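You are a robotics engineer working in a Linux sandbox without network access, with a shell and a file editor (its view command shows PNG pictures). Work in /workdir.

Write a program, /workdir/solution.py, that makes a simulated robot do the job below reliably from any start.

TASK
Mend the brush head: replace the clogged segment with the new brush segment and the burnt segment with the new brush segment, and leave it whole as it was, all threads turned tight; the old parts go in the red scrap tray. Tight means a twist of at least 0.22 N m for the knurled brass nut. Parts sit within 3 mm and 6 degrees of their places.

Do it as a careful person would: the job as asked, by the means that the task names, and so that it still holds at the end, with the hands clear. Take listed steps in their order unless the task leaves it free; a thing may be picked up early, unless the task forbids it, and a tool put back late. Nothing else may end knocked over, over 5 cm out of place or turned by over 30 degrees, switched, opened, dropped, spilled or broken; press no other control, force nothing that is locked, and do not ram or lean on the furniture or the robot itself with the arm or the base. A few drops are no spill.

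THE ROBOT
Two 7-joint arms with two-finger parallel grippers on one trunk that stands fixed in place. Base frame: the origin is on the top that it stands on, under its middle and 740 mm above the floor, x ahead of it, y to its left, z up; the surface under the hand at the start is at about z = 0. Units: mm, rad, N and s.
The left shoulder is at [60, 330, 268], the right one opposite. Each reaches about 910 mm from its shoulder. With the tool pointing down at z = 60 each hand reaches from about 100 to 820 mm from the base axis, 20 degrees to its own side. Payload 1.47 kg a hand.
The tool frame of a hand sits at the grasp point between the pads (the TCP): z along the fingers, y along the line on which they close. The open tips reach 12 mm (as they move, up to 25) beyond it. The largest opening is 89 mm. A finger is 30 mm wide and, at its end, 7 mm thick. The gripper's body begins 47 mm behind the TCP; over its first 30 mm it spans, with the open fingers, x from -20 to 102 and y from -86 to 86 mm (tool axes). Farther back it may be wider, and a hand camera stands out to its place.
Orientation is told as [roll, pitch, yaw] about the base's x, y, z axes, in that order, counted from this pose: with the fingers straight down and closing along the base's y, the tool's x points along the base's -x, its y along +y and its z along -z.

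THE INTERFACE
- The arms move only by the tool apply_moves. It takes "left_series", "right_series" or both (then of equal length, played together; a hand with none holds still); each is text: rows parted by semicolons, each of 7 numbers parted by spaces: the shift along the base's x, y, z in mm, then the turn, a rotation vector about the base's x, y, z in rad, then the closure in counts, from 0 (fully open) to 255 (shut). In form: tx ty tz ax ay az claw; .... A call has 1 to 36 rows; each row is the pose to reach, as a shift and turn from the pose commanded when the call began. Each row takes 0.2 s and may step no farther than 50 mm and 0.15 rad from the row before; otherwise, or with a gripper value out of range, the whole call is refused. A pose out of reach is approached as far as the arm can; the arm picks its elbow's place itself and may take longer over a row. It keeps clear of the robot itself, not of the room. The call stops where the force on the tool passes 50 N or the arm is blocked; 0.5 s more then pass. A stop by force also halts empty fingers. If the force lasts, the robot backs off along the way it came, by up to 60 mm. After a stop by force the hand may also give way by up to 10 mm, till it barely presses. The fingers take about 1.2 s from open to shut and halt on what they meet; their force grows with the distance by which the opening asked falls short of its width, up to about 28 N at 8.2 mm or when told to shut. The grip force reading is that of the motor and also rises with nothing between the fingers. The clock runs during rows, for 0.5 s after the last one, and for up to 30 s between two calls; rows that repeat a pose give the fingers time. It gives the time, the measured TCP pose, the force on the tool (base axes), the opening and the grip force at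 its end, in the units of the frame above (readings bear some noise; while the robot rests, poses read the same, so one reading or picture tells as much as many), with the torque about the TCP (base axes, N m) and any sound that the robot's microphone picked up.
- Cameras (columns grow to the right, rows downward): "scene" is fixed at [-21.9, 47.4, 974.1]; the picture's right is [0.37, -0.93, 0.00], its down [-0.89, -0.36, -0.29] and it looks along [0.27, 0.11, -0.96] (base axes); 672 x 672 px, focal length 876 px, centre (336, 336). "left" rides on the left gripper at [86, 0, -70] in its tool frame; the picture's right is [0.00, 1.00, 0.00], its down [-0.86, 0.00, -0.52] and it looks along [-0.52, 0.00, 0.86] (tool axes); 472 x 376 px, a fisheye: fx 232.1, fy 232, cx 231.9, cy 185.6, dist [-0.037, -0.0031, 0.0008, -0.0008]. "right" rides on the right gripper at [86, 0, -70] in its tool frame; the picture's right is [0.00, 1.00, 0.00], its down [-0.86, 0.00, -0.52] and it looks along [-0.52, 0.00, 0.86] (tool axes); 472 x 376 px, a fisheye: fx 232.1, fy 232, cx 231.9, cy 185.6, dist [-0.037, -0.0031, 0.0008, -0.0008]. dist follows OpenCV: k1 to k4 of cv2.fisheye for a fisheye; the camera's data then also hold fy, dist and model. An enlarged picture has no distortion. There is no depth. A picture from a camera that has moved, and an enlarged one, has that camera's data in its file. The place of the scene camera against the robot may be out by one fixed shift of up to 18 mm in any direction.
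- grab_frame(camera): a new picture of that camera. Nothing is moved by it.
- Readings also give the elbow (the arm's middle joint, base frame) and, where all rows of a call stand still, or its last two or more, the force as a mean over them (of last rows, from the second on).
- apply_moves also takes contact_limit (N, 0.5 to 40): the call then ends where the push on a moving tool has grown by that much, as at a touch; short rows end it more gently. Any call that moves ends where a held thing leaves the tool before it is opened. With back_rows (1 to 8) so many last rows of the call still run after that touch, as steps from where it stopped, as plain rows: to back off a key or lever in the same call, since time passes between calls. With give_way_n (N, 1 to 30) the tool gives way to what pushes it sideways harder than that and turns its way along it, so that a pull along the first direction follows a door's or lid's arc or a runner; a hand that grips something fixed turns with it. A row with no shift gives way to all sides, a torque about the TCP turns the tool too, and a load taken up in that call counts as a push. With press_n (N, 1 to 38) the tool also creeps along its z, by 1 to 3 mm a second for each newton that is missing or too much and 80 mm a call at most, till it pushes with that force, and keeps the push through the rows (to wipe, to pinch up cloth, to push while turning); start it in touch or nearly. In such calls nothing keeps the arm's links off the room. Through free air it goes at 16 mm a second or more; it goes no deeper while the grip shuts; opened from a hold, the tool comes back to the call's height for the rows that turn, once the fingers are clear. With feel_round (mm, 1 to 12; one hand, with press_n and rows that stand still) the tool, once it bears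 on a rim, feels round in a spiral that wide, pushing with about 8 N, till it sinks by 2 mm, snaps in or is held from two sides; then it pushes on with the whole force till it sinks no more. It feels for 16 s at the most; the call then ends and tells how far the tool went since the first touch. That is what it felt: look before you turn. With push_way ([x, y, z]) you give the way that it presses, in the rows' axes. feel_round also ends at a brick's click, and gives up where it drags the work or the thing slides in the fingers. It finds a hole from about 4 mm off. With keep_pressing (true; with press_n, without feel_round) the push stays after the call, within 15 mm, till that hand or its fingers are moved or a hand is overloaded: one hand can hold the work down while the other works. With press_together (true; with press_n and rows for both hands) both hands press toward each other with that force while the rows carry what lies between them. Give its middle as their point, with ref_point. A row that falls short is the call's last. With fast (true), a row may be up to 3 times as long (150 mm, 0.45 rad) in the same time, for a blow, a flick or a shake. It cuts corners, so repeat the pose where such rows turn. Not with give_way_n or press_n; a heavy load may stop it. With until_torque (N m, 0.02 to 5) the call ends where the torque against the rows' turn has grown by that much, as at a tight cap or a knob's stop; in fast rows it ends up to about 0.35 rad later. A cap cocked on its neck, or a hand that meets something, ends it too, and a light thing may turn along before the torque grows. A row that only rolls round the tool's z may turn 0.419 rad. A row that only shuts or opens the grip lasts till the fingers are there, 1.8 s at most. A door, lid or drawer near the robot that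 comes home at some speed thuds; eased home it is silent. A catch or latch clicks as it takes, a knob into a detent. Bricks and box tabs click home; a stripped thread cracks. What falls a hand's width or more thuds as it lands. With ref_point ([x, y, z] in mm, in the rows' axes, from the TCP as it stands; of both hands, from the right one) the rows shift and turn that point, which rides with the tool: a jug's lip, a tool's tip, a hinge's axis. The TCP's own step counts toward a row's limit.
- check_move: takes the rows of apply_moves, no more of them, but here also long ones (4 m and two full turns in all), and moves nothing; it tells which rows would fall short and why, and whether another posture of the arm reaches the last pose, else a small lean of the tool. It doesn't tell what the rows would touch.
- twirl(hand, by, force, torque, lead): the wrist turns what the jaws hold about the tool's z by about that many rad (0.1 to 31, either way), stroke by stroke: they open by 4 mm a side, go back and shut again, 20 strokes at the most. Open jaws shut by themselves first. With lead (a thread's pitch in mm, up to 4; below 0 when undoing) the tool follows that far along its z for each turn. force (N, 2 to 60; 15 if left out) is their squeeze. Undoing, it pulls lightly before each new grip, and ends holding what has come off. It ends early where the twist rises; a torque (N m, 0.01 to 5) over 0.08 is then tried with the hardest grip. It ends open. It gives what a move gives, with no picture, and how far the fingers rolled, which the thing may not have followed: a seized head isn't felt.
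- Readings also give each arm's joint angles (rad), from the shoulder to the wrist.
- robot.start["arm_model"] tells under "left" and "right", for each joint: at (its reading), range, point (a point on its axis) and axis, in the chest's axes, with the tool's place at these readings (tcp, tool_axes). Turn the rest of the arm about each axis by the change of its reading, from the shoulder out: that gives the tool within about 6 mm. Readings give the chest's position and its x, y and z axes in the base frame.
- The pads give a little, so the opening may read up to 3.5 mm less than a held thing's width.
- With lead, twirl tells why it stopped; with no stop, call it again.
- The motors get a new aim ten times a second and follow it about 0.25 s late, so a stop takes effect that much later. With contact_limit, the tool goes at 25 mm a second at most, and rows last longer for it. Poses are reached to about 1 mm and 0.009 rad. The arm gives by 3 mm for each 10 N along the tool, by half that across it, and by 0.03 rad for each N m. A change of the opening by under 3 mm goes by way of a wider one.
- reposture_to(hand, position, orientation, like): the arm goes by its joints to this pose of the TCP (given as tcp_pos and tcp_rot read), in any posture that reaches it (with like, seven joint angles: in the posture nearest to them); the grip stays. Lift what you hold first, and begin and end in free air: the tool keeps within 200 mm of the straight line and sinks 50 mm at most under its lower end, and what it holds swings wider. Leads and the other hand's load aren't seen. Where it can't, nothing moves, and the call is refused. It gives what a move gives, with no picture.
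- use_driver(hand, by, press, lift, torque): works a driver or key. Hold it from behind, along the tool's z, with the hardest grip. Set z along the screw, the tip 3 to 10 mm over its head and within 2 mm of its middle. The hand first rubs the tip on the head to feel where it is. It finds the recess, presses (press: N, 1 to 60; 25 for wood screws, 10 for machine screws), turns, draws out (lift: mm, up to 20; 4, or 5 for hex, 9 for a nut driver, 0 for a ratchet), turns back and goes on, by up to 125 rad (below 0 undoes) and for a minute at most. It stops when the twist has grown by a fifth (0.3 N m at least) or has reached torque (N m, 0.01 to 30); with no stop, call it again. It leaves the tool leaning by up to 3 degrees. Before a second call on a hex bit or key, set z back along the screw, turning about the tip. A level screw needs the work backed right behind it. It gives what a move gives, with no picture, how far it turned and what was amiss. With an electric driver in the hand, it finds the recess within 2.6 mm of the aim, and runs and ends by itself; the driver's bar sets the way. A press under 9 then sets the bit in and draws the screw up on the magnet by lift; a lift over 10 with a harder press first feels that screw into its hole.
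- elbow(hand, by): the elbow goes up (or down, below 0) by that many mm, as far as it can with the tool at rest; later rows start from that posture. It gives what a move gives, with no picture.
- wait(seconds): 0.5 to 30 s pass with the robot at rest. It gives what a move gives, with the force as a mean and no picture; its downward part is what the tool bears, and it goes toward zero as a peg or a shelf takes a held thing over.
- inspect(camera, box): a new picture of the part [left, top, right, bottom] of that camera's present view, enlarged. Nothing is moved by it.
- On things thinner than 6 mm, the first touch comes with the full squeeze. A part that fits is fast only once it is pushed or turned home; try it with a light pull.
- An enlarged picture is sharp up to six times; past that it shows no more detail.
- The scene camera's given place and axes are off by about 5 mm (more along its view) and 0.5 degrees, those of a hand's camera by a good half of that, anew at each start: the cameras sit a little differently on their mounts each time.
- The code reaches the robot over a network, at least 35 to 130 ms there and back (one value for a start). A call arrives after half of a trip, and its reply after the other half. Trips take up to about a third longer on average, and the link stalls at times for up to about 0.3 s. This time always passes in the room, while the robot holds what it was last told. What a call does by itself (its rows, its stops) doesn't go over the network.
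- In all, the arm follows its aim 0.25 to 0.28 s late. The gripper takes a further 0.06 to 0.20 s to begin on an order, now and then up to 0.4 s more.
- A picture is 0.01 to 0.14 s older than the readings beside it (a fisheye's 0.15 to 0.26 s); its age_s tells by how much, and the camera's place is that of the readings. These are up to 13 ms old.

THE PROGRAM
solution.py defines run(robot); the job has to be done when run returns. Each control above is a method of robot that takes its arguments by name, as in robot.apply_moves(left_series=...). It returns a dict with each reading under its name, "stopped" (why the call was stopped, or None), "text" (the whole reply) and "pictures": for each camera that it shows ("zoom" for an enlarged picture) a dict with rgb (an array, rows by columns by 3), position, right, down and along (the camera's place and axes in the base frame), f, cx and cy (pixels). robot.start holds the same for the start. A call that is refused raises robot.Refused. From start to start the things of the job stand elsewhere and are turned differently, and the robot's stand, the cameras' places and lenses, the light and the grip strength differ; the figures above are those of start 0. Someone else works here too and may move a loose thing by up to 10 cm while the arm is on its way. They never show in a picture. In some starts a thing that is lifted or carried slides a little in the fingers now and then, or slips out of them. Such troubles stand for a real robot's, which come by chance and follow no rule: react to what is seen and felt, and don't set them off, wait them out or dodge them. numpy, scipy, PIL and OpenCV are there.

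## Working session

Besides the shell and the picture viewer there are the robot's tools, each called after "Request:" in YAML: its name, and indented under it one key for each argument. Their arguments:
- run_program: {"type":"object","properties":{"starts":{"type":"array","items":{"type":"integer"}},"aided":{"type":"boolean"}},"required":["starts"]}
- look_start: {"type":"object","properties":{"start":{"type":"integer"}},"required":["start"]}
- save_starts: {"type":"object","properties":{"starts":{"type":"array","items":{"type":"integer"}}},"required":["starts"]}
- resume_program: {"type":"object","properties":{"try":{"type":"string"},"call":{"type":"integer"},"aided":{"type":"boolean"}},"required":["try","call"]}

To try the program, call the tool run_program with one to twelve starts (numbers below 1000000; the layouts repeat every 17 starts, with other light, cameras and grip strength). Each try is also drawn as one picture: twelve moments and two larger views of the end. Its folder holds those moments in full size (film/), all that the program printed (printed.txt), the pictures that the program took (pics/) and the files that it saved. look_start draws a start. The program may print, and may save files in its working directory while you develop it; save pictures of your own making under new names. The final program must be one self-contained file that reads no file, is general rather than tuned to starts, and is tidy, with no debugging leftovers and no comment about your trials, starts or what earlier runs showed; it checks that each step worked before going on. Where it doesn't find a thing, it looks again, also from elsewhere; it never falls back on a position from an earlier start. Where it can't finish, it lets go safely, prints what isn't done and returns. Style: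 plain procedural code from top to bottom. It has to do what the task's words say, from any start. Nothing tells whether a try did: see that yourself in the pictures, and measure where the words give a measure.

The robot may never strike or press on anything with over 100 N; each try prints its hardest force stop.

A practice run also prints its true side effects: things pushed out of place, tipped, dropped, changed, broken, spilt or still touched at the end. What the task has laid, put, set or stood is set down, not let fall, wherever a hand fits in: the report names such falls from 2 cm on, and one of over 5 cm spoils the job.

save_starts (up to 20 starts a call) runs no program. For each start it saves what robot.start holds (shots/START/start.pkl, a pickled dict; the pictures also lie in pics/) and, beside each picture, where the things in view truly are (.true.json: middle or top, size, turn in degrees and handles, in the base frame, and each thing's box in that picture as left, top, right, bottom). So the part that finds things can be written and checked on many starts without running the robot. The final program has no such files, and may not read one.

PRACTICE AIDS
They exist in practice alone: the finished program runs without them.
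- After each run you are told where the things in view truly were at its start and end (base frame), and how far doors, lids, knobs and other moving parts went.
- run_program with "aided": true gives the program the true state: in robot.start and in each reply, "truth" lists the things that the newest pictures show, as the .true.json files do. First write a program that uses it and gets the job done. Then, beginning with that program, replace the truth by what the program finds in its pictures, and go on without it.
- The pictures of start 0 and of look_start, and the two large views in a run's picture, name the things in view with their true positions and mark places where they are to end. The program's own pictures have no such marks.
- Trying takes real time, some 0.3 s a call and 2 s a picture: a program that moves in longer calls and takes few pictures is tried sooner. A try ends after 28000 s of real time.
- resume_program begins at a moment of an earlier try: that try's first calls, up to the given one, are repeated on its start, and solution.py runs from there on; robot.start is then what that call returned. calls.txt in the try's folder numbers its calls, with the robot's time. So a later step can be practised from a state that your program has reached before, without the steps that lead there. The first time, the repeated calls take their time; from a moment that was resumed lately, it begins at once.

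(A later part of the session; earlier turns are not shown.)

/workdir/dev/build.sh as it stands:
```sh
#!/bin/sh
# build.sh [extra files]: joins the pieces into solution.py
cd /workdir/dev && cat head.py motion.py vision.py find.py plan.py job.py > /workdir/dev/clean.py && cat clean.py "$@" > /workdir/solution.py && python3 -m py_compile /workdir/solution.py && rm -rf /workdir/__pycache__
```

```bash
cd /workdir/dev; cat plan.py find.py
```

```text
# ---------------------------------------------------------------- room to work in
MAP_HALF, MAP_STEP = 560.0, 4.0
# Points of the hand, and how far each has to stay from the other arm's axis.
HAND_OUTLINE = np.array([[0, 86, 47], [0, -86, 47], [-102, 0, 47], [0, 0, 47], [0, 0, 270]])
ARM_MARGINS = np.array([52, 52, 52, 123, 123])
WRIST = ring(50, 150, 250, 350)[::6]


def cells(points):
    return (points[..., :2] - state["map_centre"] + MAP_HALF) / MAP_STEP


def map_bench(pictures):
    """Note for each place how far it is from the edge of the bare mat; the things of the job count as mat."""
    state["map_centre"] = state["head"][:2].copy()
    mat = np.max([sample(picture["maps"]["mat"], plan_view(picture, state["head"], 0, MAP_HALF, MAP_STEP)[1])
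                  for picture in pictures], axis=0)
    shapes = [placed(ring(125, 0), state["head"]), placed(brick(-108, 108, -88, 88, 0), state["tray"])]
    shapes += [placed(ring(140, 0), at(shoulder, 0)) for shoulder in SHOULDER.values()]
    shapes += [placed(ring(48, 0), part["pose"]) for part in state["parts"] if part["place"] == "bench"]
    for shape in shapes:
        cv2.fillConvexPoly(mat, cv2.convexHull(np.round(cells(shape)).astype(np.int32)), 1.0)
    bare = cv2.morphologyEx(cv2.medianBlur(mat, 3), cv2.MORPH_CLOSE, np.ones((5, 5))) > 0.4
    state["margin"] = MAP_STEP * (distance_transform_edt(bare) - distance_transform_edt(~bare))


def on_mat(points):
    """How far inside the bare mat these places lie; less than 0 off it."""
    x, y = np.clip(np.round(cells(points)).astype(int), 0, len(state["margin"]) - 1).T
    return state["margin"][y, x]


def prism(solid, pose, is_round):
    """An upright prism round the solid: its middle and yaw, its radius or half length and width, and its top."""
    corners = placed(solid, np.r_[0, 0, 0, pose[3:5], 0])
    low, high = corners.min(axis=0), corners.max(axis=0)
    middle = placed((low + high) / 2, at(pose, 0, pose[5]))
    return at(middle, 0, pose[5]), (high - low)[:1 if is_round else 2] / 2, pose[2] + high[2]


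def obstacles(ignore=None):
    """What stands on the bench, as prisms."""
    walls = [brick(-85, 85, y, y + 8, TRAY_TOP) for y in (-65, 57)] + [brick(x, x + 8, -65, 65, TRAY_TOP) for x in (-85, 77)]
    return ([prism(solid, state["head"], True) for solid in (PLATTER, STUD)]
            + [prism(solid, state["tray"], False) for solid in walls]
            + [prism(solid, part["pose"], part["round"] and upright(part)) for part in state["parts"]
               if part is not ignore and part["place"] != "hand" for solid, _ in part["pieces"]])


def room(points, things):
    """Each point's distance from the nearest thing. What is not mat counts as a steep hill, as the leaflet is one."""
    distance = 0.8 * (on_mat(points) + points[:, 2] / 1.4)
    for middle, size, top in things:
        offset = points[:, :2] - middle[:2]
        if len(size) == 1:
            side = np.linalg.norm(offset, axis=1) - size[0]
        else:
            side = np.max(np.abs(offset @ np.c_[unit(middle[5]), unit(middle[5] + np.pi / 2)]) - size, axis=1)
        distance = np.minimum(distance, np.maximum(side, points[:, 2] - top))
    return distance


def clearance(pose, opening, things):
    """The hand's distance from the nearest thing; a slanted wrist also has to stay over the bare mat."""
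    free = room(placed(hand_points(opening), pose), things).min()
    return min(free, on_mat(placed(WRIST, pose)).min()) if abs(pose[4]) > 0.5 else free


def low_approaches(pose, opening, things, part):
    """Beside the other arm the wrist only fits low down, so the hand comes to a part aslant from farther out."""
    other, low, routes = OTHER[state["hand"]], at_height(pose, pose[2] + 60), []
    if part and part["place"] != "hand" and span(pose, other) < 230:
        points = np.r_[placed(hand_points(opening), pose), placed(corners_of(part), part["pose"])] - pose[:3]
        for turn in (0, -0.6, 0.6, -1.2, 1.2):
            stage = np.r_[pose[:2] + 110 * unit(bearing(pose, other) + turn), TRAVEL_HEIGHT, pose[3:]]
            if all(room(points + between[:3], things).min() > 4 for between in np.linspace(stage, low, 12)):
                routes.append([stage, low])
    return routes[:2]


def go_over(pose, low_routes=()):
    """Go to the spot over the pose, straight or by way of the head, if the arm can go on to the pose from there."""
    hover = at_height(pose, max(pose[2], TRAVEL_HEIGHT))
    middle = [np.r_[state["head"][:2], max(aim()[2], hover[2]), end[3:]] for end in (aim(), hover)]
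    for route in (*low_routes, [hover], [*middle, hover]):
        if reachable([*route, pose]):
            for waypoint in route:
                move(waypoint)
            state["way_out"] = [] if route[-1] is hover else route
            return True
    return False


def go_to_best(options, opening, part=None):
    """Of the options (cost, pose, what for), go over the cheapest that has room and is in reach; returns it."""
    things, ranked = obstacles(part), []
    for cost, pose, purpose in options:
        free, turn = clearance(pose, opening, things), abs(wrist(pose))
        if free > -3 and NEAR_REACH < span(pose) < FAR_REACH:
            cost += 6 * np.exp(-free / 2.5) + 1.5 * (turn > WRIST_RANGE) + 0.05 * (turn + abs(wrist(pose) - wrist(aim())))
            beside_arm = [span(point, OTHER[state["hand"]]) for point in placed(HAND_OUTLINE, pose)]
            ranked.append((cost + 0.6 * max(0, *(ARM_MARGINS - beside_arm)), pose, purpose))
    rise()
    for _ in range(min(len(ranked), 24)):
        _, pose, purpose = min(ranked, key=lambda option: option[0])
        if go_over(pose, low_approaches(pose, opening, things, part)):
            return pose, purpose
        # What is much like a pose out of reach is tried later.
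        ranked = [(cost + 1.5 * (gap(other, pose) < 40 and np.abs(wrap(other[3:] - pose[3:])).max() < 0.1), other, what)
                  for cost, other, what in ranked if other is not pose]
    return None, None


def go_over_head(pose):
    rise()
    if go_over(pose):
        return
    if not state["held"]:
        take_turn(state["hand"])
    if state["held"] or not go_over(pose):
        raise OutOfReach("the hand cannot reach its place on the head")


def go_to_view(xy, z, turn=0.0):
    """Bring the camera to where it looks down on xy: low down past the head, high up from the side `turn` asks for."""
    options, berth = [], 118 + 1.6 * np.clip(115 - gap(xy, state["head"]), 0, 35)
    for back, yaw in product((0, 70, 140), aim()[5] + np.arange(8) * np.pi / 4):
        pose, cost = at(xy[:2] - back * unit(yaw), z, yaw), abs(wrap(yaw - aim()[5] - turn))
        if z < 200:
            sight = xy[:2] - (back + 86) * unit(yaw) * BRISTLE_TOP / (z + 70)
            options.append((cost + back / 100 + 0.1 * max(0, berth - gap(sight, state["head"])), pose, None))
        elif gap(pose, state["aim"][OTHER[state["hand"]]]) > 250:
            options.append((cost + abs(back - 70) / 100, pose, None))
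    return go_to_best(options, FULL_OPENING)[0] is not None


def free_spots(part, hands):
    """Bare places on the mat for the part, in easy reach of these hands, near the head; as (cost, place)."""
    ticks = np.arange(-400, 401, 8.0)
    grid = np.dstack(np.meshgrid(ticks, ticks)).reshape(-1, 2) + state["head"][:2]
    free = room(np.c_[grid, np.zeros(len(grid))], [*obstacles(part), (state["tray"], [85, 65], TRAY_TOP)])
    score = 1000 - np.linalg.norm(grid - state["head"][:2], axis=1)
    score -= 6 * np.maximum(0, part["radius"] + 48 - free) + 1000 * (free < part["radius"] + 14)
    for hand, shoulder in SHOULDER.items():
        reach = np.linalg.norm(grid - shoulder, axis=1)
        score -= 3 * (np.maximum(0, 280 - reach) + (hand in hands) * np.maximum(0, reach - 600))
    spots = []
    while score.max() > 0 and len(spots) < 8:
        spots.append((-score.max() / 100, grid[score.argmax()]))
        score[np.linalg.norm(grid - spots[-1][1], axis=1) < 50] = 0
    return spots


# ---------------------------------------------------------------- finding things
YAWS = np.arange(48) * np.pi / 24
ATTITUDES = [(0, 0), (np.pi / 2, 0), (-np.pi / 2, 0), (0, 1.56), (0, -1.83), (np.pi, 0)]


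def find_head(pictures):
    """The middle of the blue disc that has orange bristles round it, or None."""
    best, place = 0.25, None
    for picture in pictures:
        grid, low = plan_view(picture, (300, 0), 58, 600, 4.0)
        _, high = plan_view(picture, (300, 0), 85, 600, 4.0)
        blue, orange = sample(picture["maps"]["blue"], low), sample(picture["maps"]["orange"], high)
        score = (disc_mean(blue, 48 / 4) - disc_mean(blue, 110 / 4)) * (disc_mean(orange, 88 / 4) > 0.08)
        if score.max() > best:
            best, place = score.max(), peaks(score, grid, 0.25, 100)[0]
    return place


def bristle_tops(picture, name, yaws):
    """The mean of a colour map over the bristles' tops at these places round the head."""
    patch = np.array([[POCKET_RADIUS + x, y, BRISTLE_TOP - 3] for x in range(-10, 11, 4) for y in range(-10, 11, 4)])
    return np.array([sample(picture["maps"][name], project(picture, placed(patch, at(state["head"], 0, yaw)))[None]).mean()
                     for yaw in yaws])


def name_segments(pictures):
    """Find how the head is turned; returns what each pocket holds (clogged bristles are grey, burnt ones black)."""
    yaws = np.arange(120) * np.pi / 60
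    orange = sum(bristle_tops(picture, "orange", yaws) for picture in pictures)
    state["head"][5] = np.angle(np.sum(orange * np.exp(6j * yaws))) / 6
    yaws = state["head"][5] + np.arange(6) * np.pi / 3
    orange, value = (np.mean([bristle_tops(picture, name, yaws) for picture in pictures], axis=0)
                     for name in ("orange", "value"))
    worn = sorted(np.flatnonzero(orange < 0.3), key=lambda index: value[index])
    if len(worn) != 2:
        raise Trouble(f"{len(worn)} worn segments were seen on the head instead of two")
    names = dict(zip(worn, ("burnt segment", "clogged segment")))
    return [names.get(index, "good segment") for index in range(6)]


def find_tray(picture, near, reach):
    """The tray's pose, or None."""
    turns = [(0, 0, yaw) for yaw in np.arange(60) * np.pi / 60]
    for xy in blobs(picture, "red", 60, 25, near, reach)[:3]:
        pose, quality, _ = match(picture, [(TRAY, "red")], xy, turns, 40)
        if quality > 0.33:
            return pose
    return None


def turns_of(part):
    """The ways in which a loose part may lie."""
    if part["round"]:
        return [(0, 0, 0)] + [(np.pi / 2, 0, yaw) for yaw in YAWS if part["fallen"] and is_small(part)]
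    return [(*attitude, yaw) for attitude in (ATTITUDES if part["fallen"] else ATTITUDES[:1]) for yaw in YAWS]


def match_part(part, picture, xy):
    """As match, for a part that is seen at xy and lies on the bench, or on the disc that was laid aside."""
    floor, eye = 0.0, picture["position"]
    for other in state["parts"]:
        if other is not part and other["name"] == "clamp disc" and other["place"] == "bench":
            for radius, _, top in (solid.max(axis=0) for solid, _ in other["pieces"]):
                floor = top if gap(xy + (eye[:2] - xy) * top / eye[2], other["pose"]) < radius else floor
    pose, quality, fits = match({**picture, "position": eye - [0, 0, floor]}, part["pieces"],
                                xy + (eye[:2] - xy) * floor / eye[2], turns_of(part), mirrors=part["mirrors"])
    pose[2] += floor
    fits[:, 3] += floor
    return pose, quality, fits


def sightings(part, picture, near, reach, close=False):
    """What looks like the part and is not the head or another known thing, as (quality, pose, fits), best first.

    In a close picture a round part that lies flat is also judged, and placed, by its outline."""
    picture, colour = masked(picture, [placed(WHOLE_HEAD, state["head"])]), part["pieces"][0][1]
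    if part["name"] == "washer":
        # The head's foot plate is grey too, but far darker.
        plate = np.zeros_like(picture["maps"]["seen"])
        paint(plate, picture, placed(ring(PLATTER_RADIUS + 2, 0, 12), state["head"]), 1)
        picture["maps"]["grey"] *= 1 - plate * picture["maps"]["black"]
    radius, z = (part["radius"], 0.7 * part["top"]) if part["round"] else (17, 32)
    taken = [(other["pose"], 28) for other in state["parts"] if other is not part and other["place"] in ("bench", "tray")
             and (other["pieces"][0][1] == colour or colour == "grey" and not other["round"])]
    taken += [(state["head"], 68 if close and not part["worn"] else 84), *((shoulder, 80) for shoulder in SHOULDER.values())]
    places = [xy for xy in blobs(picture, colour, radius, z, near, reach, 0.5 - 0.4 * part["mirrors"] * part["fallen"])
              if on_mat(xy) > -10 and all(gap(xy, place) > size for place, size in taken)]
    found = []
    for xy in sorted(places, key=lambda xy: gap(xy, near))[:8]:
        pose, quality, fits = match_part(part, picture, xy)
        quality += 0.28 * part["mirrors"] * any(pose[3:5])
        if close and part["round"]:
            flat, _, agree = fit_edges([picture], [part["outline"]], fits[0, 1:], [0, 1], (7, 4, 2, 1))
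            agree /= max(sample(picture["maps"]["seen"], project(picture, placed(ring(radius + 2, z), flat))[None]).mean(), 0.5)
            if agree > 0.7 or not any(pose[3:5]):
                pose, quality, fits[:, 1:] = flat, (quality + agree) / 2, flat
        if quality > (0.45 if close else 0.35) and on_mat(middle_of(part, pose)) > (0 if close else -10):
            found.append((quality, pose, fits))
    return sorted(found, key=lambda sighting: gap(sighting[1], near) / 400 - sighting[0])


def shows_boss(picture, pose):
    """Whether the nut that lies flat at the pose has the dark line of its boss on its upper face."""
    rays = np.array([ring(radius, 15) for radius in np.arange(7.5, 14.6, 0.25)])
    shade = sample(picture["maps"]["brightness"], project(picture, placed(rays, pose))) + 1e-3
    level = np.minimum(np.maximum.accumulate(shade), np.maximum.accumulate(shade[::-1])[::-1])
    return np.median((1 - shade / level).max(axis=0)) > 0.045


def locate(part, picture, near, reach):
    """Find a loose part in the picture within reach of a place, and note its pose."""
    found = sightings(part, picture, near, reach, close=True)
    if not found:
        return False
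    _, pose, fits = found[0]
    stayed = gap(middle_of(part, pose), middle_of(part, part["pose"])) < 13
    part["scores"] = fits[:, 0] / np.abs(fits[:, 0]).max() + stayed * part["scores"]
    pose = fits[part["scores"].argmax(), 1:]
    if part["worn"] and not any(pose[3:5]):
        # All of one colour, it hardly shows toe from heel, so it keeps the way round that it had.
        pose[5] = part["pose"][5] + wrap(2 * (pose[5] - part["pose"][5])) / 2
    if is_nut(part) and not any(pose[3:5]) and shows_boss(picture, pose):
        pose, _, _ = fit_edges([picture], [part["outline"]], pose + [0, 0, part["top"], np.pi, 0, 0], [0, 1], (4, 2, 1))
    part["pose"] = pose
    return True


def strange(part, picture):
    """Where the picture shows the part's colour on the head, although the head without it has another there."""
    colour = "dark" if part["worn"] else part["pieces"][0][1]
    alike = ("grey", "dark") if colour in ("grey", "dark") else (colour,)
    solids = [(placed(solid, other["pose"]), shade) for other in state["parts"] if other["place"] == "head"
              for solid, shade in other["pieces"]] + [(placed(STUD, state["head"]), "grey")]
    expected = np.ones_like(picture["maps"]["seen"])
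    paint(expected, picture, placed(PLATTER, state["head"]), colour == "grey")
    for solid, shade in sorted(solids, key=lambda piece: piece[0][:, 2].max()):
        paint(expected, picture, solid, shade in alike)
    return picture["maps"][colour] * (1 - cv2.dilate(expected, np.ones((5, 5))))


def ringed(picture, pixels):
    """For each place of a plan view in mm steps, how much of a washer's two edges shows round it."""
    down, across = np.gradient(cv2.GaussianBlur(sample(picture["maps"]["brightness"], pixels), (0, 0), 0.7))
    field = (across + 1j * down) ** 2 / (across ** 2 + down ** 2 + 0.015 ** 2)
    offset = np.arange(-16, 17) + 1j * np.arange(-16, 17)[:, None]
    weight = sum(np.exp(-((np.abs(offset) - radius) / 0.7) ** 2) for radius in (6.5, 14))
    kernel = weight / weight.sum() * np.exp(2j * np.angle(offset))
    return cv2.filter2D(field.real, -1, kernel.real) + cv2.filter2D(field.imag, -1, kernel.imag)


def find_on_head(part, pictures):
    """The middle of a part that lies on the head, from where pictures from three sides agree on it; or None."""
    views, radius = [strange(part, picture) for picture in pictures], 0.9 * part["radius"] if part["round"] else 16
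    points, scores = [], []
    for z in np.arange(PLATTER_TOP + 3, BRISTLE_TOP + min(part["radius"], 25), 2.0):
        planes = [plan_view(picture, state["head"], z, 135) for picture in pictures]
        shades = np.sort([sample(view, pixels) for view, (_, pixels) in zip(views, planes)], axis=0)
        score = disc_mean(0.3 * shades[0] + 0.7 * shades[1], radius)
        if part["name"] == "washer":
            rings = np.sort([ringed(picture, plan_view(picture, state["head"], z + 4, 135)[1]) for picture in pictures], axis=0)
            score = np.maximum(score, 0.37 * (rings[1] + rings[2]))
        near = np.linalg.norm(planes[0][0] - state["head"][:2], axis=2) < PLATTER_RADIUS
        scores.append(score[near])
        points.append(np.c_[planes[0][0][near], np.full(near.sum(), z)])
    points, scores = np.concatenate(points), np.concatenate(scores)
    best = (scores > 0.93 * scores.max()) & (np.linalg.norm(points - points[scores.argmax()], axis=1) < 40)
    return points[best].mean(axis=0) if scores.max() > 0.4 else None
```

```bash
cd /workdir/dev && ./build.sh debug.py drops.py && cat sum.sh lg.sh
```

```text
#!/bin/sh
# sum.sh batch: the unusual lines of each run's log
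for r in /workdir/runs/$1_start*; do echo "== $(basename $r)"; grep -E "FORCED|^ *[0-9]+ ! |find_on_head|close_on.*False|locate.*False|> pick_astray|feel .* 5.00 8 -> True|feel_round \[|go_to_best.*None|Error|< (seat_segment|put_on_stud|start_nut) False|1.57 0.00.*TRUE|force on the tool passed|> pull_clear|leant|blocked" $r/log.txt | sed 's/| -\?0.00 -\?0.00/|/g' | cut -c1-${W:-130} | head -${N:-14}; done
#!/bin/sh
# lg.sh run [from time] [to time]
awk -v a=${2:-0} -v b=${3:-99999} '$1>=a && $1<=b' /workdir/runs/$1/log.txt | grep -vE " pic |< lower|< lay_aside|match|> lower" | sed 's/| 0.00 0.00/|/g; s/| -0.00 0.00/|/g; s/| 0.00 -0.00/|/g; s/| -0.00 -0.00/|/g' | cut -c1-${W:-200}
```

Request:
run_program:
  starts: [119]

```text
start 119: the program ran to its end; ended at 813 s after 427 calls; force stops 0; side effects: none; picture: runs/050_start119/film.png
truly, at the start (base frame, mm): brush segment middle [142.0, 244.0, 26.0], turned -51.0 degrees; brush segment middle [317.0, 220.0, 72.0], turned -30.0 degrees; brush segment middle [317.0, 280.0, 72.0], turned 30.0 degrees; brush segment middle [265.0, 310.0, 72.0], turned 90.0 degrees; brush segment middle [300.0, 116.0, 26.0], turned 34.0 degrees; brush segment middle [213.0, 220.0, 72.0], turned -150.0 degrees; clamp disc middle [265.0, 250.0, 63.0], turned -90.0 degrees; steel washer middle [265.0, 250.0, 76.0], turned -90.0 degrees; knurled brass nut middle [265.0, 250.0, 88.0], turned -90.0 degrees; clogged segment middle [265.0, 190.0, 72.0], turned -90.0 degrees; burnt segment middle [213.0, 280.0, 72.0], turned 150.0 degrees; red scrap tray top [283.0, 413.0, 4.0], turned -107.0 degrees; scrap tray middle [283.0, 413.0, 18.0], turned -107.0 degrees; leaflet middle [498.0, 189.0, 133.0], turned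 -89.0 degrees; dust mask box middle [535.0, 730.0, 35.0], turned -84.0 degrees
truly, at the end (base frame, mm): brush segment middle [213.0, 280.0, 72.0], turned 151.0 degrees; brush segment middle [317.0, 220.0, 72.0], turned -29.0 degrees; brush segment middle [317.0, 280.0, 72.0], turned 31.0 degrees; brush segment middle [265.0, 310.0, 72.0], turned 91.0 degrees; brush segment middle [265.0, 190.0, 72.0], turned -89.0 degrees; brush segment middle [213.0, 220.0, 72.0], turned -149.0 degrees; clamp disc middle [265.0, 250.0, 63.0], turned -79.0 degrees; steel washer middle [265.0, 250.0, 76.0], turned -138.0 degrees; knurled brass nut middle [265.0, 250.0, 88.0], turned 163.0 degrees; clogged segment middle [295.0, 449.0, 30.0], turned -108.0 degrees; burnt segment middle [272.0, 377.0, 30.0], turned -108.0 degrees; red scrap tray top [283.0, 413.0, 4.0], turned -107.0 degrees; scrap tray middle [283.0, 413.0, 18.0], turned -107.0 degrees; leaflet middle [498.0, 189.0, 133.0], turned -89.0 degrees
The nut is tight, with a twist of 0.39 N m.
sim time 813
```

Request:
run_program:
  starts: [6013,6014,6015,6016,6017,6019,6020,6021,6022,6023,6024,6025]

```text
start 6013: the program ran to its end; ended at 754 s after 411 calls; force stops 0; side effects: none; picture: runs/051_start6013/film.png
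truly, at the start (base frame, mm): brush segment middle [223.0, -116.0, 26.0], turned 132.0 degrees; brush segment middle [422.0, -115.0, 72.0], turned 15.0 degrees; brush segment middle [380.0, -73.0, 72.0], turned 75.0 degrees; brush segment middle [322.0, -88.0, 72.0], turned 135.0 degrees; brush segment middle [422.0, -275.0, 26.0], turned -179.0 degrees; brush segment middle [349.0, -189.0, 72.0], turned -105.0 degrees; clamp disc middle [364.0, -131.0, 63.0], turned -45.0 degrees; steel washer middle [364.0, -131.0, 76.0], turned -45.0 degrees; knurled brass nut middle [364.0, -131.0, 88.0], turned -45.0 degrees; clogged segment middle [407.0, -173.0, 72.0], turned -45.0 degrees; burnt segment middle [306.0, -146.0, 72.0], turned -165.0 degrees; red scrap tray top [223.0, 39.0, 4.0], turned -45.0 degrees; leaflet middle [576.0, -12.0, 133.0], turned -44.0 degrees; scrap tray middle [223.0, 39.0, 18.0], turned -45.0 degrees
truly, at the end (base frame, mm): brush segment middle [306.0, -146.0, 72.0], turned -165.0 degrees; brush segment middle [422.0, -115.0, 72.0], turned 15.0 degrees; brush segment middle [380.0, -73.0, 72.0], turned 75.0 degrees; brush segment middle [322.0, -89.0, 72.0], turned 135.0 degrees; brush segment middle [407.0, -173.0, 72.0], turned -45.0 degrees; brush segment middle [349.0, -189.0, 72.0], turned -105.0 degrees; clamp disc middle [364.0, -131.0, 63.0], turned -42.0 degrees; steel washer middle [364.0, -131.0, 76.0], turned 33.0 degrees; knurled brass nut middle [442.0, -56.0, 8.0], turned 124.0 degrees; clogged segment middle [251.0, 11.0, 30.0], turned -45.0 degrees; burnt segment middle [199.0, 63.0, 30.0], turned -45.0 degrees; red scrap tray top [223.0, 39.0, 4.0], turned -45.0 degrees; leaflet middle [576.0, -11.0, 133.0], turned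 -44.0 degrees; scrap tray middle [223.0, 39.0, 18.0], turned -45.0 degrees
Looking again, as dev drop.
Looking again, as dev drop.
Looking again, as dev drop.
Making room, as the brass nut could not be found and picked up.
Stopped: the brass nut could not be found and picked up. Not done: put disc, washer and nut back and turn the nut tight; put the old segments in the scrap tray.
sim time 754

start 6014: the program ran to its end; ended at 795 s after 433 calls; force stops 0; side effects: none; picture: runs/051_start6014/film.png
truly, at the start (base frame, mm): brush segment middle [303.0, 198.0, 26.0], turned -162.0 degrees; brush segment middle [415.0, 38.0, 72.0], turned -75.0 degrees; brush segment middle [457.0, 80.0, 72.0], turned -15.0 degrees; brush segment middle [442.0, 138.0, 72.0], turned 45.0 degrees; brush segment middle [283.0, -59.0, 26.0], turned 70.0 degrees; brush segment middle [342.0, 111.0, 72.0], turned 165.0 degrees; clamp disc middle [400.0, 95.0, 63.0], turned -135.0 degrees; knurled brass nut middle [400.0, 95.0, 88.0], turned -135.0 degrees; clogged segment middle [357.0, 53.0, 72.0], turned -135.0 degrees; burnt segment middle [384.0, 153.0, 72.0], turned 105.0 degrees; red scrap tray top [504.0, 213.0, 4.0], turned 150.0 degrees; leaflet middle [575.0, -80.0, 133.0], turned -135.0 degrees; scrap tray middle [504.0, 213.0, 18.0], turned 150.0 degrees
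truly, at the end (base frame, mm): brush segment middle [384.0, 153.0, 72.0], turned 106.0 degrees; brush segment middle [415.0, 38.0, 72.0], turned -74.0 degrees; brush segment middle [457.0, 80.0, 72.0], turned -14.0 degrees; brush segment middle [442.0, 138.0, 72.0], turned 46.0 degrees; brush segment middle [357.0, 53.0, 72.0], turned -134.0 degrees; brush segment middle [342.0, 111.0, 72.0], turned 166.0 degrees; clamp disc middle [400.0, 95.0, 63.0], turned -123.0 degrees; steel washer middle [400.0, 95.0, 76.0], turned -133.0 degrees; knurled brass nut middle [400.0, 95.0, 88.0], turned 32.0 degrees; clogged segment middle [487.0, 225.0, 30.0], turned 150.0 degrees; burnt segment middle [539.0, 195.0, 30.0], turned 153.0 degrees; red scrap tray top [504.0, 213.0, 4.0], turned 150.0 degrees; leaflet middle [575.0, -80.0, 133.0], turned -135.0 degrees; scrap tray middle [504.0, 213.0, 18.0], turned 150.0 degrees
Looking again, as dev drop.
Looking again, as dev drop.
Looking again, as the good segment did not come off the head.
The nut is tight, with a twist of 0.41 N m.
sim time 795

start 6015: the program ran to its end; ended at 1416 s after 793 calls; force stops 0; side effects: none; picture: runs/051_start6015/film.png
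truly, at the start (base frame, mm): brush segment middle [263.0, 123.0, 26.0], turned 25.0 degrees; brush segment middle [317.0, 220.0, 72.0], turned -30.0 degrees; brush segment middle [317.0, 280.0, 72.0], turned 30.0 degrees; brush segment middle [265.0, 310.0, 72.0], turned 90.0 degrees; brush segment middle [337.0, 80.0, 26.0], turned 170.0 degrees; brush segment middle [213.0, 220.0, 72.0], turned -150.0 degrees; clamp disc middle [265.0, 250.0, 63.0], turned -90.0 degrees; steel washer middle [265.0, 250.0, 76.0], turned -90.0 degrees; knurled brass nut middle [265.0, 250.0, 88.0], turned -90.0 degrees; clogged segment middle [265.0, 190.0, 72.0], turned -90.0 degrees; burnt segment middle [213.0, 280.0, 72.0], turned 150.0 degrees; red scrap tray top [285.0, 470.0, 4.0], turned -90.0 degrees; leaflet middle [497.0, 245.0, 133.0], turned -89.0 degrees; scrap tray middle [285.0, 470.0, 18.0], turned -90.0 degrees; thread paste tin middle [535.0, -220.0, 35.0], turned -95.0 degrees; dust mask box middle [535.0, 730.0, 35.0], turned -84.0 degrees
truly, at the end (base frame, mm): brush segment middle [265.0, 190.0, 72.0], turned -90.0 degrees; brush segment middle [317.0, 220.0, 72.0], turned -30.0 degrees; brush segment middle [317.0, 280.0, 72.0], turned 30.0 degrees; brush segment middle [265.0, 310.0, 72.0], turned 90.0 degrees; brush segment middle [213.0, 280.0, 72.0], turned 150.0 degrees; brush segment middle [213.0, 220.0, 72.0], turned -150.0 degrees; clamp disc middle [298.0, -15.0, 9.0], turned -98.0 degrees; steel washer middle [177.0, 74.0, 4.0], turned -177.0 degrees; knurled brass nut middle [161.0, 163.0, 8.0], turned -45.0 degrees; clogged segment middle [152.0, -14.0, 26.0], turned -180.0 degrees; burnt segment middle [260.0, 100.0, 26.0], turned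 120.0 degrees; red scrap tray top [285.0, 470.0, 4.0], turned -90.0 degrees; leaflet middle [497.0, 245.0, 133.0], turned -89.0 degrees
Looking again, as dev drop.
Looking again, as dev drop.
Looking again, as the good segment slipped out of the fingers.
Looking again, as dev drop.
Making room, as the brass nut could not be found and picked up.
Making room, as the brass nut could not be found and picked up.
Making room, as the brass nut could not be found and picked up.
Stopped: the brass nut could not be found and picked up. Not done: put disc, washer and nut back and turn the nut tight; put the old segments in the scrap tray.
sim time 1416

start 6016: the program ran to its end; ended at 1290 s after 714 calls; force stops 0; side effects: none; picture: runs/051_start6016/film.png
truly, at the start (base frame, mm): brush segment middle [122.0, 199.0, 26.0], turned 98.0 degrees; brush segment middle [317.0, 220.0, 72.0], turned -30.0 degrees; brush segment middle [317.0, 280.0, 72.0], turned 30.0 degrees; brush segment middle [265.0, 310.0, 72.0], turned 90.0 degrees; brush segment middle [155.0, 120.0, 26.0], turned 171.0 degrees; brush segment middle [213.0, 220.0, 72.0], turned -150.0 degrees; clamp disc middle [265.0, 250.0, 63.0], turned -90.0 degrees; steel washer middle [265.0, 250.0, 76.0], turned -90.0 degrees; knurled brass nut middle [265.0, 250.0, 88.0], turned -90.0 degrees; clogged segment middle [265.0, 190.0, 72.0], turned -90.0 degrees; burnt segment middle [213.0, 280.0, 72.0], turned 150.0 degrees; red scrap tray top [285.0, 470.0, 4.0], turned -90.0 degrees; leaflet middle [510.0, 299.0, 133.0], turned -92.0 degrees; scrap tray middle [285.0, 470.0, 18.0], turned -90.0 degrees; thread paste tin middle [535.0, -220.0, 35.0], turned -95.0 degrees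; dust mask box middle [535.0, 730.0, 35.0], turned -84.0 degrees
truly, at the end (base frame, mm): brush segment middle [213.0, 280.0, 72.0], turned 150.0 degrees; brush segment middle [317.0, 220.0, 72.0], turned -30.0 degrees; brush segment middle [317.0, 280.0, 72.0], turned 30.0 degrees; brush segment middle [265.0, 310.0, 72.0], turned 90.0 degrees; brush segment middle [265.0, 190.0, 72.0], turned -90.0 degrees; brush segment middle [213.0, 220.0, 72.0], turned -150.0 degrees; clamp disc middle [265.0, -62.0, 9.0], turned -65.0 degrees; steel washer middle [337.0, 130.0, 4.0], turned -41.0 degrees; knurled brass nut middle [269.0, 57.0, 8.0], turned 35.0 degrees; clogged segment middle [166.0, 24.0, 17.0], turned -61.0 degrees; burnt segment middle [431.0, -14.0, 26.0], turned 180.0 degrees; red scrap tray top [285.0, 470.0, 4.0], turned -90.0 degrees; leaflet middle [518.0, 300.0, 133.0], turned -90.0 degrees
Looking again, as the clamp disc slipped out of the fingers.
Looking again, as dev drop.
Looking again, as dev drop.
Looking again, as the brass nut slipped out of the fingers.
Making room, as the brass nut could not be found and picked up.
Making room, as the brass nut could not be found and picked up.
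Stopped: the brass nut could not be found and picked up. Not done: put disc, washer and nut back and turn the nut tight; put the old segments in the scrap tray.
sim time 1290

start 6017: the program ran to its end; ended at 625 s after 332 calls; force stops 0; side effects: none; picture: runs/051_start6017/film.png
truly, at the start (base frame, mm): brush segment middle [367.0, -31.0, 26.0], turned 3.0 degrees; brush segment middle [450.0, 73.0, 72.0], turned -75.0 degrees; brush segment middle [493.0, 115.0, 72.0], turned -15.0 degrees; brush segment middle [477.0, 173.0, 72.0], turned 45.0 degrees; brush segment middle [226.0, -119.0, 26.0], turned 170.0 degrees; brush segment middle [377.0, 146.0, 72.0], turned 165.0 degrees; clamp disc middle [435.0, 131.0, 63.0], turned -135.0 degrees; steel washer middle [435.0, 131.0, 76.0], turned -135.0 degrees; knurled brass nut middle [435.0, 131.0, 88.0], turned -135.0 degrees; clogged segment middle [393.0, 88.0, 72.0], turned -135.0 degrees; burnt segment middle [419.0, 189.0, 72.0], turned 105.0 degrees; red scrap tray top [605.0, 272.0, 4.0], turned -135.0 degrees; leaflet middle [563.0, -72.0, 133.0], turned -135.0 degrees; scrap tray middle [605.0, 272.0, 18.0], turned -135.0 degrees
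truly, at the end (base frame, mm): brush segment middle [393.0, 88.0, 72.0], turned -135.0 degrees; brush segment middle [451.0, 73.0, 72.0], turned -75.0 degrees; brush segment middle [493.0, 115.0, 72.0], turned -15.0 degrees; brush segment middle [477.0, 173.0, 72.0], turned 45.0 degrees; brush segment middle [420.0, 189.0, 72.0], turned 105.0 degrees; brush segment middle [377.0, 146.0, 72.0], turned 165.0 degrees; clamp disc middle [435.0, 131.0, 63.0], turned -147.0 degrees; steel washer middle [434.0, 131.0, 76.0], turned -141.0 degrees; knurled brass nut middle [468.0, 195.0, 13.0], turned -49.0 degrees; clogged segment middle [640.0, 306.0, 30.0], turned -135.0 degrees; burnt segment middle [581.0, 248.0, 30.0], turned -135.0 degrees; red scrap tray top [605.0, 272.0, 4.0], turned -135.0 degrees; leaflet middle [563.0, -72.0, 133.0], turned -135.0 degrees
Looking again, as dev drop.
Looking again, as dev drop.
Making room, as the brass nut could not be found and picked up.
Stopped: the brass nut could not be found and picked up. Not done: put disc, washer and nut back and turn the nut tight; put the old segments in the scrap tray.
sim time 624

start 6019: the program ran to its end; ended at 707 s after 460 calls; force stops 0; side effects: none; picture: runs/051_start6019/film.png
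truly, at the start (base frame, mm): brush segment middle [264.0, -57.0, 26.0], turned 119.0 degrees; brush segment middle [450.0, 73.0, 72.0], turned -75.0 degrees; brush segment middle [493.0, 115.0, 72.0], turned -15.0 degrees; brush segment middle [477.0, 173.0, 72.0], turned 45.0 degrees; brush segment middle [185.0, 113.0, 26.0], turned 55.0 degrees; brush segment middle [377.0, 146.0, 72.0], turned 165.0 degrees; clamp disc middle [435.0, 131.0, 63.0], turned -135.0 degrees; steel washer middle [435.0, 131.0, 76.0], turned -135.0 degrees; knurled brass nut middle [435.0, 131.0, 88.0], turned -135.0 degrees; clogged segment middle [393.0, 88.0, 72.0], turned -135.0 degrees; burnt segment middle [419.0, 189.0, 72.0], turned 105.0 degrees; red scrap tray top [548.0, 236.0, 4.0], turned -25.0 degrees; leaflet middle [582.0, -66.0, 133.0], turned -136.0 degrees; scrap tray middle [548.0, 236.0, 18.0], turned -25.0 degrees
truly, at the end (base frame, mm): brush segment middle [264.0, -57.0, 26.0], turned 119.0 degrees; brush segment middle [450.0, 73.0, 72.0], turned -75.0 degrees; brush segment middle [493.0, 115.0, 72.0], turned -15.0 degrees; brush segment middle [477.0, 173.0, 72.0], turned 45.0 degrees; brush segment middle [185.0, 113.0, 26.0], turned 55.0 degrees; brush segment middle [377.0, 146.0, 72.0], turned 165.0 degrees; clamp disc middle [340.0, 282.0, 9.0], turned -105.0 degrees; steel washer middle [356.0, 3.0, 4.0], turned 60.0 degrees; knurled brass nut middle [322.0, 396.0, 8.0], turned -47.0 degrees; clogged segment middle [393.0, 88.0, 72.0], turned -135.0 degrees; burnt segment middle [419.0, 189.0, 72.0], turned 105.0 degrees; red scrap tray top [548.0, 236.0, 4.0], turned -25.0 degrees; scrap tray middle [548.0, 236.0, 18.0], turned -25.0 degrees
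Looking again, as dev drop.
Making room, as the brass nut could not be found and picked up.
Looking again, as the washer slipped out of the fingers.
Making room, as the hand cannot get at the washer.
Making room, as the brass nut could not be found and picked up.
Stopped: the brass nut could not be found and picked up. Not done: take off nut, washer and clamp disc; replace the clogged segment; replace the burnt segment; put disc, washer and nut back and turn the nut tight; put the old segments in the scrap tray.
sim time 707

start 6020: the program ran to its end; ended at 419 s after 218 calls; force stops 0; side effects: none; picture: runs/051_start6020/film.png
truly, at the start (base frame, mm): brush segment middle [347.0, -187.0, 26.0], turned -130.0 degrees; brush segment middle [450.0, 73.0, 72.0], turned -75.0 degrees; brush segment middle [493.0, 115.0, 72.0], turned -15.0 degrees; brush segment middle [477.0, 173.0, 72.0], turned 45.0 degrees; brush segment middle [296.0, -70.0, 26.0], turned -127.0 degrees; brush segment middle [377.0, 146.0, 72.0], turned 165.0 degrees; clamp disc middle [435.0, 131.0, 63.0], turned -135.0 degrees; steel washer middle [435.0, 131.0, 76.0], turned -135.0 degrees; knurled brass nut middle [435.0, 131.0, 88.0], turned -135.0 degrees; clogged segment middle [393.0, 88.0, 72.0], turned -135.0 degrees; burnt segment middle [419.0, 189.0, 72.0], turned 105.0 degrees; red scrap tray top [517.0, 247.0, 4.0], turned -49.0 degrees; leaflet middle [636.0, 25.0, 133.0], turned -135.0 degrees; scrap tray middle [517.0, 247.0, 18.0], turned -49.0 degrees; thread paste tin middle [293.0, -392.0, 35.0], turned -140.0 degrees
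truly, at the end (base frame, mm): brush segment middle [347.0, -187.0, 26.0], turned -130.0 degrees; brush segment middle [450.0, 73.0, 72.0], turned -75.0 degrees; brush segment middle [493.0, 115.0, 72.0], turned -15.0 degrees; brush segment middle [477.0, 174.0, 72.0], turned 45.0 degrees; brush segment middle [296.0, -70.0, 26.0], turned -127.0 degrees; brush segment middle [377.0, 146.0, 72.0], turned 165.0 degrees; clamp disc middle [346.0, 339.0, 9.0], turned -105.0 degrees; steel washer middle [307.0, 51.0, 4.0], turned -135.0 degrees; knurled brass nut middle [373.0, 365.0, 12.0], turned -109.0 degrees; clogged segment middle [393.0, 88.0, 72.0], turned -135.0 degrees; burnt segment middle [419.0, 189.0, 72.0], turned 105.0 degrees; red scrap tray top [517.0, 247.0, 4.0], turned -49.0 degrees; scrap tray middle [517.0, 247.0, 18.0], turned -49.0 degrees
Looking again, as the brass nut slipped out of the fingers.
Making room, as the hand cannot get at the brass nut.
Making room, as the brass nut could not be found and picked up.
Stopped: the brass nut could not be found and picked up. Not done: take off nut, washer and clamp disc; replace the clogged segment; replace the burnt segment; put disc, washer and nut back and turn the nut tight; put the old segments in the scrap tray.
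sim time 419

start 6021: the program ran to its end; ended at 289 s after 142 calls; force stops 0; side effects: none; picture: runs/051_start6021/film.png
truly, at the start (base frame, mm): brush segment middle [199.0, 99.0, 26.0], turned 158.0 degrees; brush segment middle [317.0, 220.0, 72.0], turned -30.0 degrees; brush segment middle [317.0, 280.0, 72.0], turned 30.0 degrees; brush segment middle [265.0, 310.0, 72.0], turned 90.0 degrees; brush segment middle [325.0, 101.0, 26.0], turned 48.0 degrees; brush segment middle [213.0, 220.0, 72.0], turned -150.0 degrees; clamp disc middle [265.0, 250.0, 63.0], turned -90.0 degrees; steel washer middle [265.0, 250.0, 76.0], turned -90.0 degrees; knurled brass nut middle [265.0, 250.0, 88.0], turned -90.0 degrees; clogged segment middle [265.0, 190.0, 72.0], turned -90.0 degrees; burnt segment middle [213.0, 280.0, 72.0], turned 150.0 degrees; red scrap tray top [299.0, 402.0, 4.0], turned 161.0 degrees; scrap tray middle [299.0, 402.0, 18.0], turned 161.0 degrees; leaflet middle [514.0, 250.0, 133.0], turned -90.0 degrees; dust mask box middle [535.0, 730.0, 35.0], turned -84.0 degrees; thread paste tin middle [535.0, -220.0, 35.0], turned -95.0 degrees
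truly, at the end (base frame, mm): brush segment middle [199.0, 99.0, 26.0], turned 158.0 degrees; brush segment middle [317.0, 220.0, 72.0], turned -30.0 degrees; brush segment middle [317.0, 280.0, 72.0], turned 30.0 degrees; brush segment middle [265.0, 310.0, 72.0], turned 90.0 degrees; brush segment middle [325.0, 101.0, 26.0], turned 48.0 degrees; brush segment middle [213.0, 220.0, 72.0], turned -150.0 degrees; clamp disc middle [169.0, -14.0, 9.0], turned -90.0 degrees; steel washer middle [265.0, 42.0, 4.0], turned -121.0 degrees; knurled brass nut middle [169.0, -48.0, 19.0], turned -35.0 degrees; clogged segment middle [265.0, 190.0, 72.0], turned -90.0 degrees; burnt segment middle [213.0, 280.0, 72.0], turned 150.0 degrees; red scrap tray top [299.0, 402.0, 4.0], turned 161.0 degrees
Looking again, as dev drop.
Making room, as the hand cannot get at the brass nut.
Stopped: the right hand was stopped on its way: stopped in row 1 (right hand): the arm was blocked (forearm on something outside); the commanded pose is now the measured one. Not done: take off nut, washer and clamp disc; replace the clogged segment; replace the burnt segment; put disc, washer and nut back and turn the nut tight; put the old segments in the scrap tray.
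sim time 289

start 6022: the program ran to its end; ended at 705 s after 372 calls; force stops 0; side effects: none; picture: runs/051_start6022/film.png
truly, at the start (base frame, mm): brush segment middle [269.0, 170.0, 26.0], turned -28.0 degrees; brush segment middle [415.0, 38.0, 72.0], turned -75.0 degrees; brush segment middle [457.0, 80.0, 72.0], turned -15.0 degrees; brush segment middle [442.0, 138.0, 72.0], turned 45.0 degrees; brush segment middle [289.0, -157.0, 26.0], turned 42.0 degrees; brush segment middle [342.0, 111.0, 72.0], turned 165.0 degrees; clamp disc middle [400.0, 95.0, 63.0], turned -135.0 degrees; knurled brass nut middle [400.0, 95.0, 88.0], turned -135.0 degrees; clogged segment middle [357.0, 53.0, 72.0], turned -135.0 degrees; burnt segment middle [384.0, 153.0, 72.0], turned 105.0 degrees; red scrap tray top [569.0, 237.0, 4.0], turned -135.0 degrees; leaflet middle [555.0, -61.0, 133.0], turned -131.0 degrees; scrap tray middle [569.0, 237.0, 18.0], turned -135.0 degrees
truly, at the end (base frame, mm): brush segment middle [358.0, 53.0, 72.0], turned -135.0 degrees; brush segment middle [415.0, 38.0, 72.0], turned -74.0 degrees; brush segment middle [457.0, 80.0, 72.0], turned -14.0 degrees; brush segment middle [442.0, 138.0, 72.0], turned 46.0 degrees; brush segment middle [384.0, 153.0, 72.0], turned 106.0 degrees; brush segment middle [342.0, 111.0, 72.0], turned 166.0 degrees; clamp disc middle [400.0, 95.0, 63.0], turned -102.0 degrees; steel washer middle [400.0, 96.0, 76.0], turned 131.0 degrees; knurled brass nut middle [400.0, 95.0, 88.0], turned -43.0 degrees; clogged segment middle [542.0, 209.0, 30.0], turned -135.0 degrees; burnt segment middle [593.0, 261.0, 30.0], turned -135.0 degrees; red scrap tray top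 [569.0, 237.0, 4.0], turned -135.0 degrees; leaflet middle [555.0, -61.0, 133.0], turned -131.0 degrees; scrap tray middle [569.0, 237.0, 18.0], turned -135.0 degrees
Looking again, as the washer slipped out of the fingers.
The nut is tight, with a twist of 0.36 N m.
sim time 705

start 6023: the program ran to its end; ended at 662 s after 332 calls; force stops 0; side effects: none; picture: runs/051_start6023/film.png
truly, at the start (base frame, mm): brush segment middle [385.0, -21.0, 26.0], turned 2.0 degrees; brush segment middle [450.0, 73.0, 72.0], turned -75.0 degrees; brush segment middle [493.0, 115.0, 72.0], turned -15.0 degrees; brush segment middle [477.0, 173.0, 72.0], turned 45.0 degrees; brush segment middle [229.0, -139.0, 26.0], turned -12.0 degrees; brush segment middle [377.0, 146.0, 72.0], turned 165.0 degrees; clamp disc middle [435.0, 131.0, 63.0], turned -135.0 degrees; knurled brass nut middle [435.0, 131.0, 88.0], turned -135.0 degrees; clogged segment middle [393.0, 88.0, 72.0], turned -135.0 degrees; burnt segment middle [419.0, 189.0, 72.0], turned 105.0 degrees; red scrap tray top [605.0, 272.0, 4.0], turned -135.0 degrees; leaflet middle [536.0, -95.0, 133.0], turned -132.0 degrees; scrap tray middle [605.0, 272.0, 18.0], turned -135.0 degrees
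truly, at the end (base frame, mm): brush segment middle [393.0, 89.0, 72.0], turned -134.0 degrees; brush segment middle [450.0, 73.0, 72.0], turned -74.0 degrees; brush segment middle [493.0, 115.0, 72.0], turned -14.0 degrees; brush segment middle [477.0, 173.0, 72.0], turned 46.0 degrees; brush segment middle [419.0, 188.0, 72.0], turned 106.0 degrees; brush segment middle [377.0, 146.0, 72.0], turned 166.0 degrees; clamp disc middle [435.0, 131.0, 63.0], turned -126.0 degrees; steel washer middle [435.0, 131.0, 76.0], turned -110.0 degrees; knurled brass nut middle [435.0, 131.0, 88.0], turned -56.0 degrees; clogged segment middle [577.0, 243.0, 30.0], turned -135.0 degrees; burnt segment middle [631.0, 297.0, 30.0], turned -135.0 degrees; red scrap tray top [605.0, 272.0, 4.0], turned -135.0 degrees; leaflet middle [536.0, -95.0, 133.0], turned -132.0 degrees; scrap tray middle [605.0, 272.0, 18.0], turned -135.0 degrees
The nut is tight, with a twist of 0.35 N m.
sim time 662

start 6024: the program ran to its end; ended at 695 s after 379 calls; force stops 0; side effects: none; picture: runs/051_start6024/film.png
truly, at the start (base frame, mm): brush segment middle [274.0, -38.0, 26.0], turned -159.0 degrees; brush segment middle [380.0, 2.0, 72.0], turned -75.0 degrees; brush segment middle [422.0, 45.0, 72.0], turned -15.0 degrees; brush segment middle [406.0, 103.0, 72.0], turned 45.0 degrees; brush segment middle [216.0, -95.0, 26.0], turned 103.0 degrees; brush segment middle [306.0, 76.0, 72.0], turned 165.0 degrees; clamp disc middle [364.0, 60.0, 63.0], turned -135.0 degrees; steel washer middle [364.0, 60.0, 76.0], turned -135.0 degrees; knurled brass nut middle [364.0, 60.0, 88.0], turned -135.0 degrees; clogged segment middle [322.0, 18.0, 72.0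], turned -135.0 degrees; burnt segment middle [349.0, 118.0, 72.0], turned 105.0 degrees; red scrap tray top [534.0, 202.0, 4.0], turned -135.0 degrees; leaflet middle [534.0, -127.0, 133.0], turned -135.0 degrees
truly, at the end (base frame, mm): brush segment middle [322.0, 18.0, 72.0], turned -134.0 degrees; brush segment middle [380.0, 2.0, 72.0], turned -74.0 degrees; brush segment middle [422.0, 45.0, 72.0], turned -15.0 degrees; brush segment middle [406.0, 102.0, 72.0], turned 46.0 degrees; brush segment middle [349.0, 118.0, 72.0], turned 106.0 degrees; brush segment middle [307.0, 75.0, 72.0], turned 165.0 degrees; clamp disc middle [364.0, 60.0, 63.0], turned -137.0 degrees; steel washer middle [364.0, 60.0, 76.0], turned -25.0 degrees; knurled brass nut middle [364.0, 60.0, 88.0], turned 126.0 degrees; clogged segment middle [504.0, 174.0, 30.0], turned -135.0 degrees; burnt segment middle [557.0, 225.0, 30.0], turned -135.0 degrees; red scrap tray top [534.0, 202.0, 4.0], turned -135.0 degrees; leaflet middle [534.0, -127.0, 133.0], turned -135.0 degrees; scrap tray middle [534.0, 202.0, 18.0], turned -135.0 degrees
Looking again, as dev drop.
The nut is tight, with a twist of 0.41 N m.
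sim time 695

start 6025: the program ran to its end; ended at 796 s after 443 calls; force stops 0; side effects: none; picture: runs/051_start6025/film.png
truly, at the start (base frame, mm): brush segment middle [495.0, 65.0, 26.0], turned -17.0 degrees; brush segment middle [380.0, 2.0, 72.0], turned -75.0 degrees; brush segment middle [422.0, 45.0, 72.0], turned -15.0 degrees; brush segment middle [406.0, 103.0, 72.0], turned 45.0 degrees; brush segment middle [215.0, -56.0, 26.0], turned -109.0 degrees; brush segment middle [306.0, 76.0, 72.0], turned 165.0 degrees; clamp disc middle [364.0, 60.0, 63.0], turned -135.0 degrees; knurled brass nut middle [364.0, 60.0, 88.0], turned -135.0 degrees; clogged segment middle [322.0, 18.0, 72.0], turned -135.0 degrees; burnt segment middle [349.0, 118.0, 72.0], turned 105.0 degrees; red scrap tray top [534.0, 202.0, 4.0], turned -135.0 degrees; leaflet middle [538.0, -110.0, 133.0], turned -133.0 degrees; scrap tray middle [534.0, 202.0, 18.0], turned -135.0 degrees
truly, at the end (base frame, mm): brush segment middle [349.0, 118.0, 72.0], turned 106.0 degrees; brush segment middle [380.0, 2.0, 72.0], turned -74.0 degrees; brush segment middle [422.0, 45.0, 72.0], turned -14.0 degrees; brush segment middle [406.0, 102.0, 72.0], turned 46.0 degrees; brush segment middle [322.0, 18.0, 72.0], turned -134.0 degrees; brush segment middle [306.0, 75.0, 72.0], turned 166.0 degrees; clamp disc middle [364.0, 60.0, 63.0], turned -117.0 degrees; steel washer middle [364.0, 60.0, 76.0], turned -42.0 degrees; knurled brass nut middle [364.0, 60.0, 88.0], turned 110.0 degrees; clogged segment middle [506.0, 172.0, 30.0], turned -135.0 degrees; burnt segment middle [557.0, 223.0, 30.0], turned -135.0 degrees; red scrap tray top [534.0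, 202.0, 4.0], turned -135.0 degrees; leaflet middle [538.0, -110.0, 133.0], turned -133.0 degrees; scrap tray middle [534.0, 202.0, 18.0], turned -135.0 degrees
Looking again, as dev drop.
Looking again, as dev drop.
The nut is tight, with a twist of 0.32 N m.
sim time 796
```

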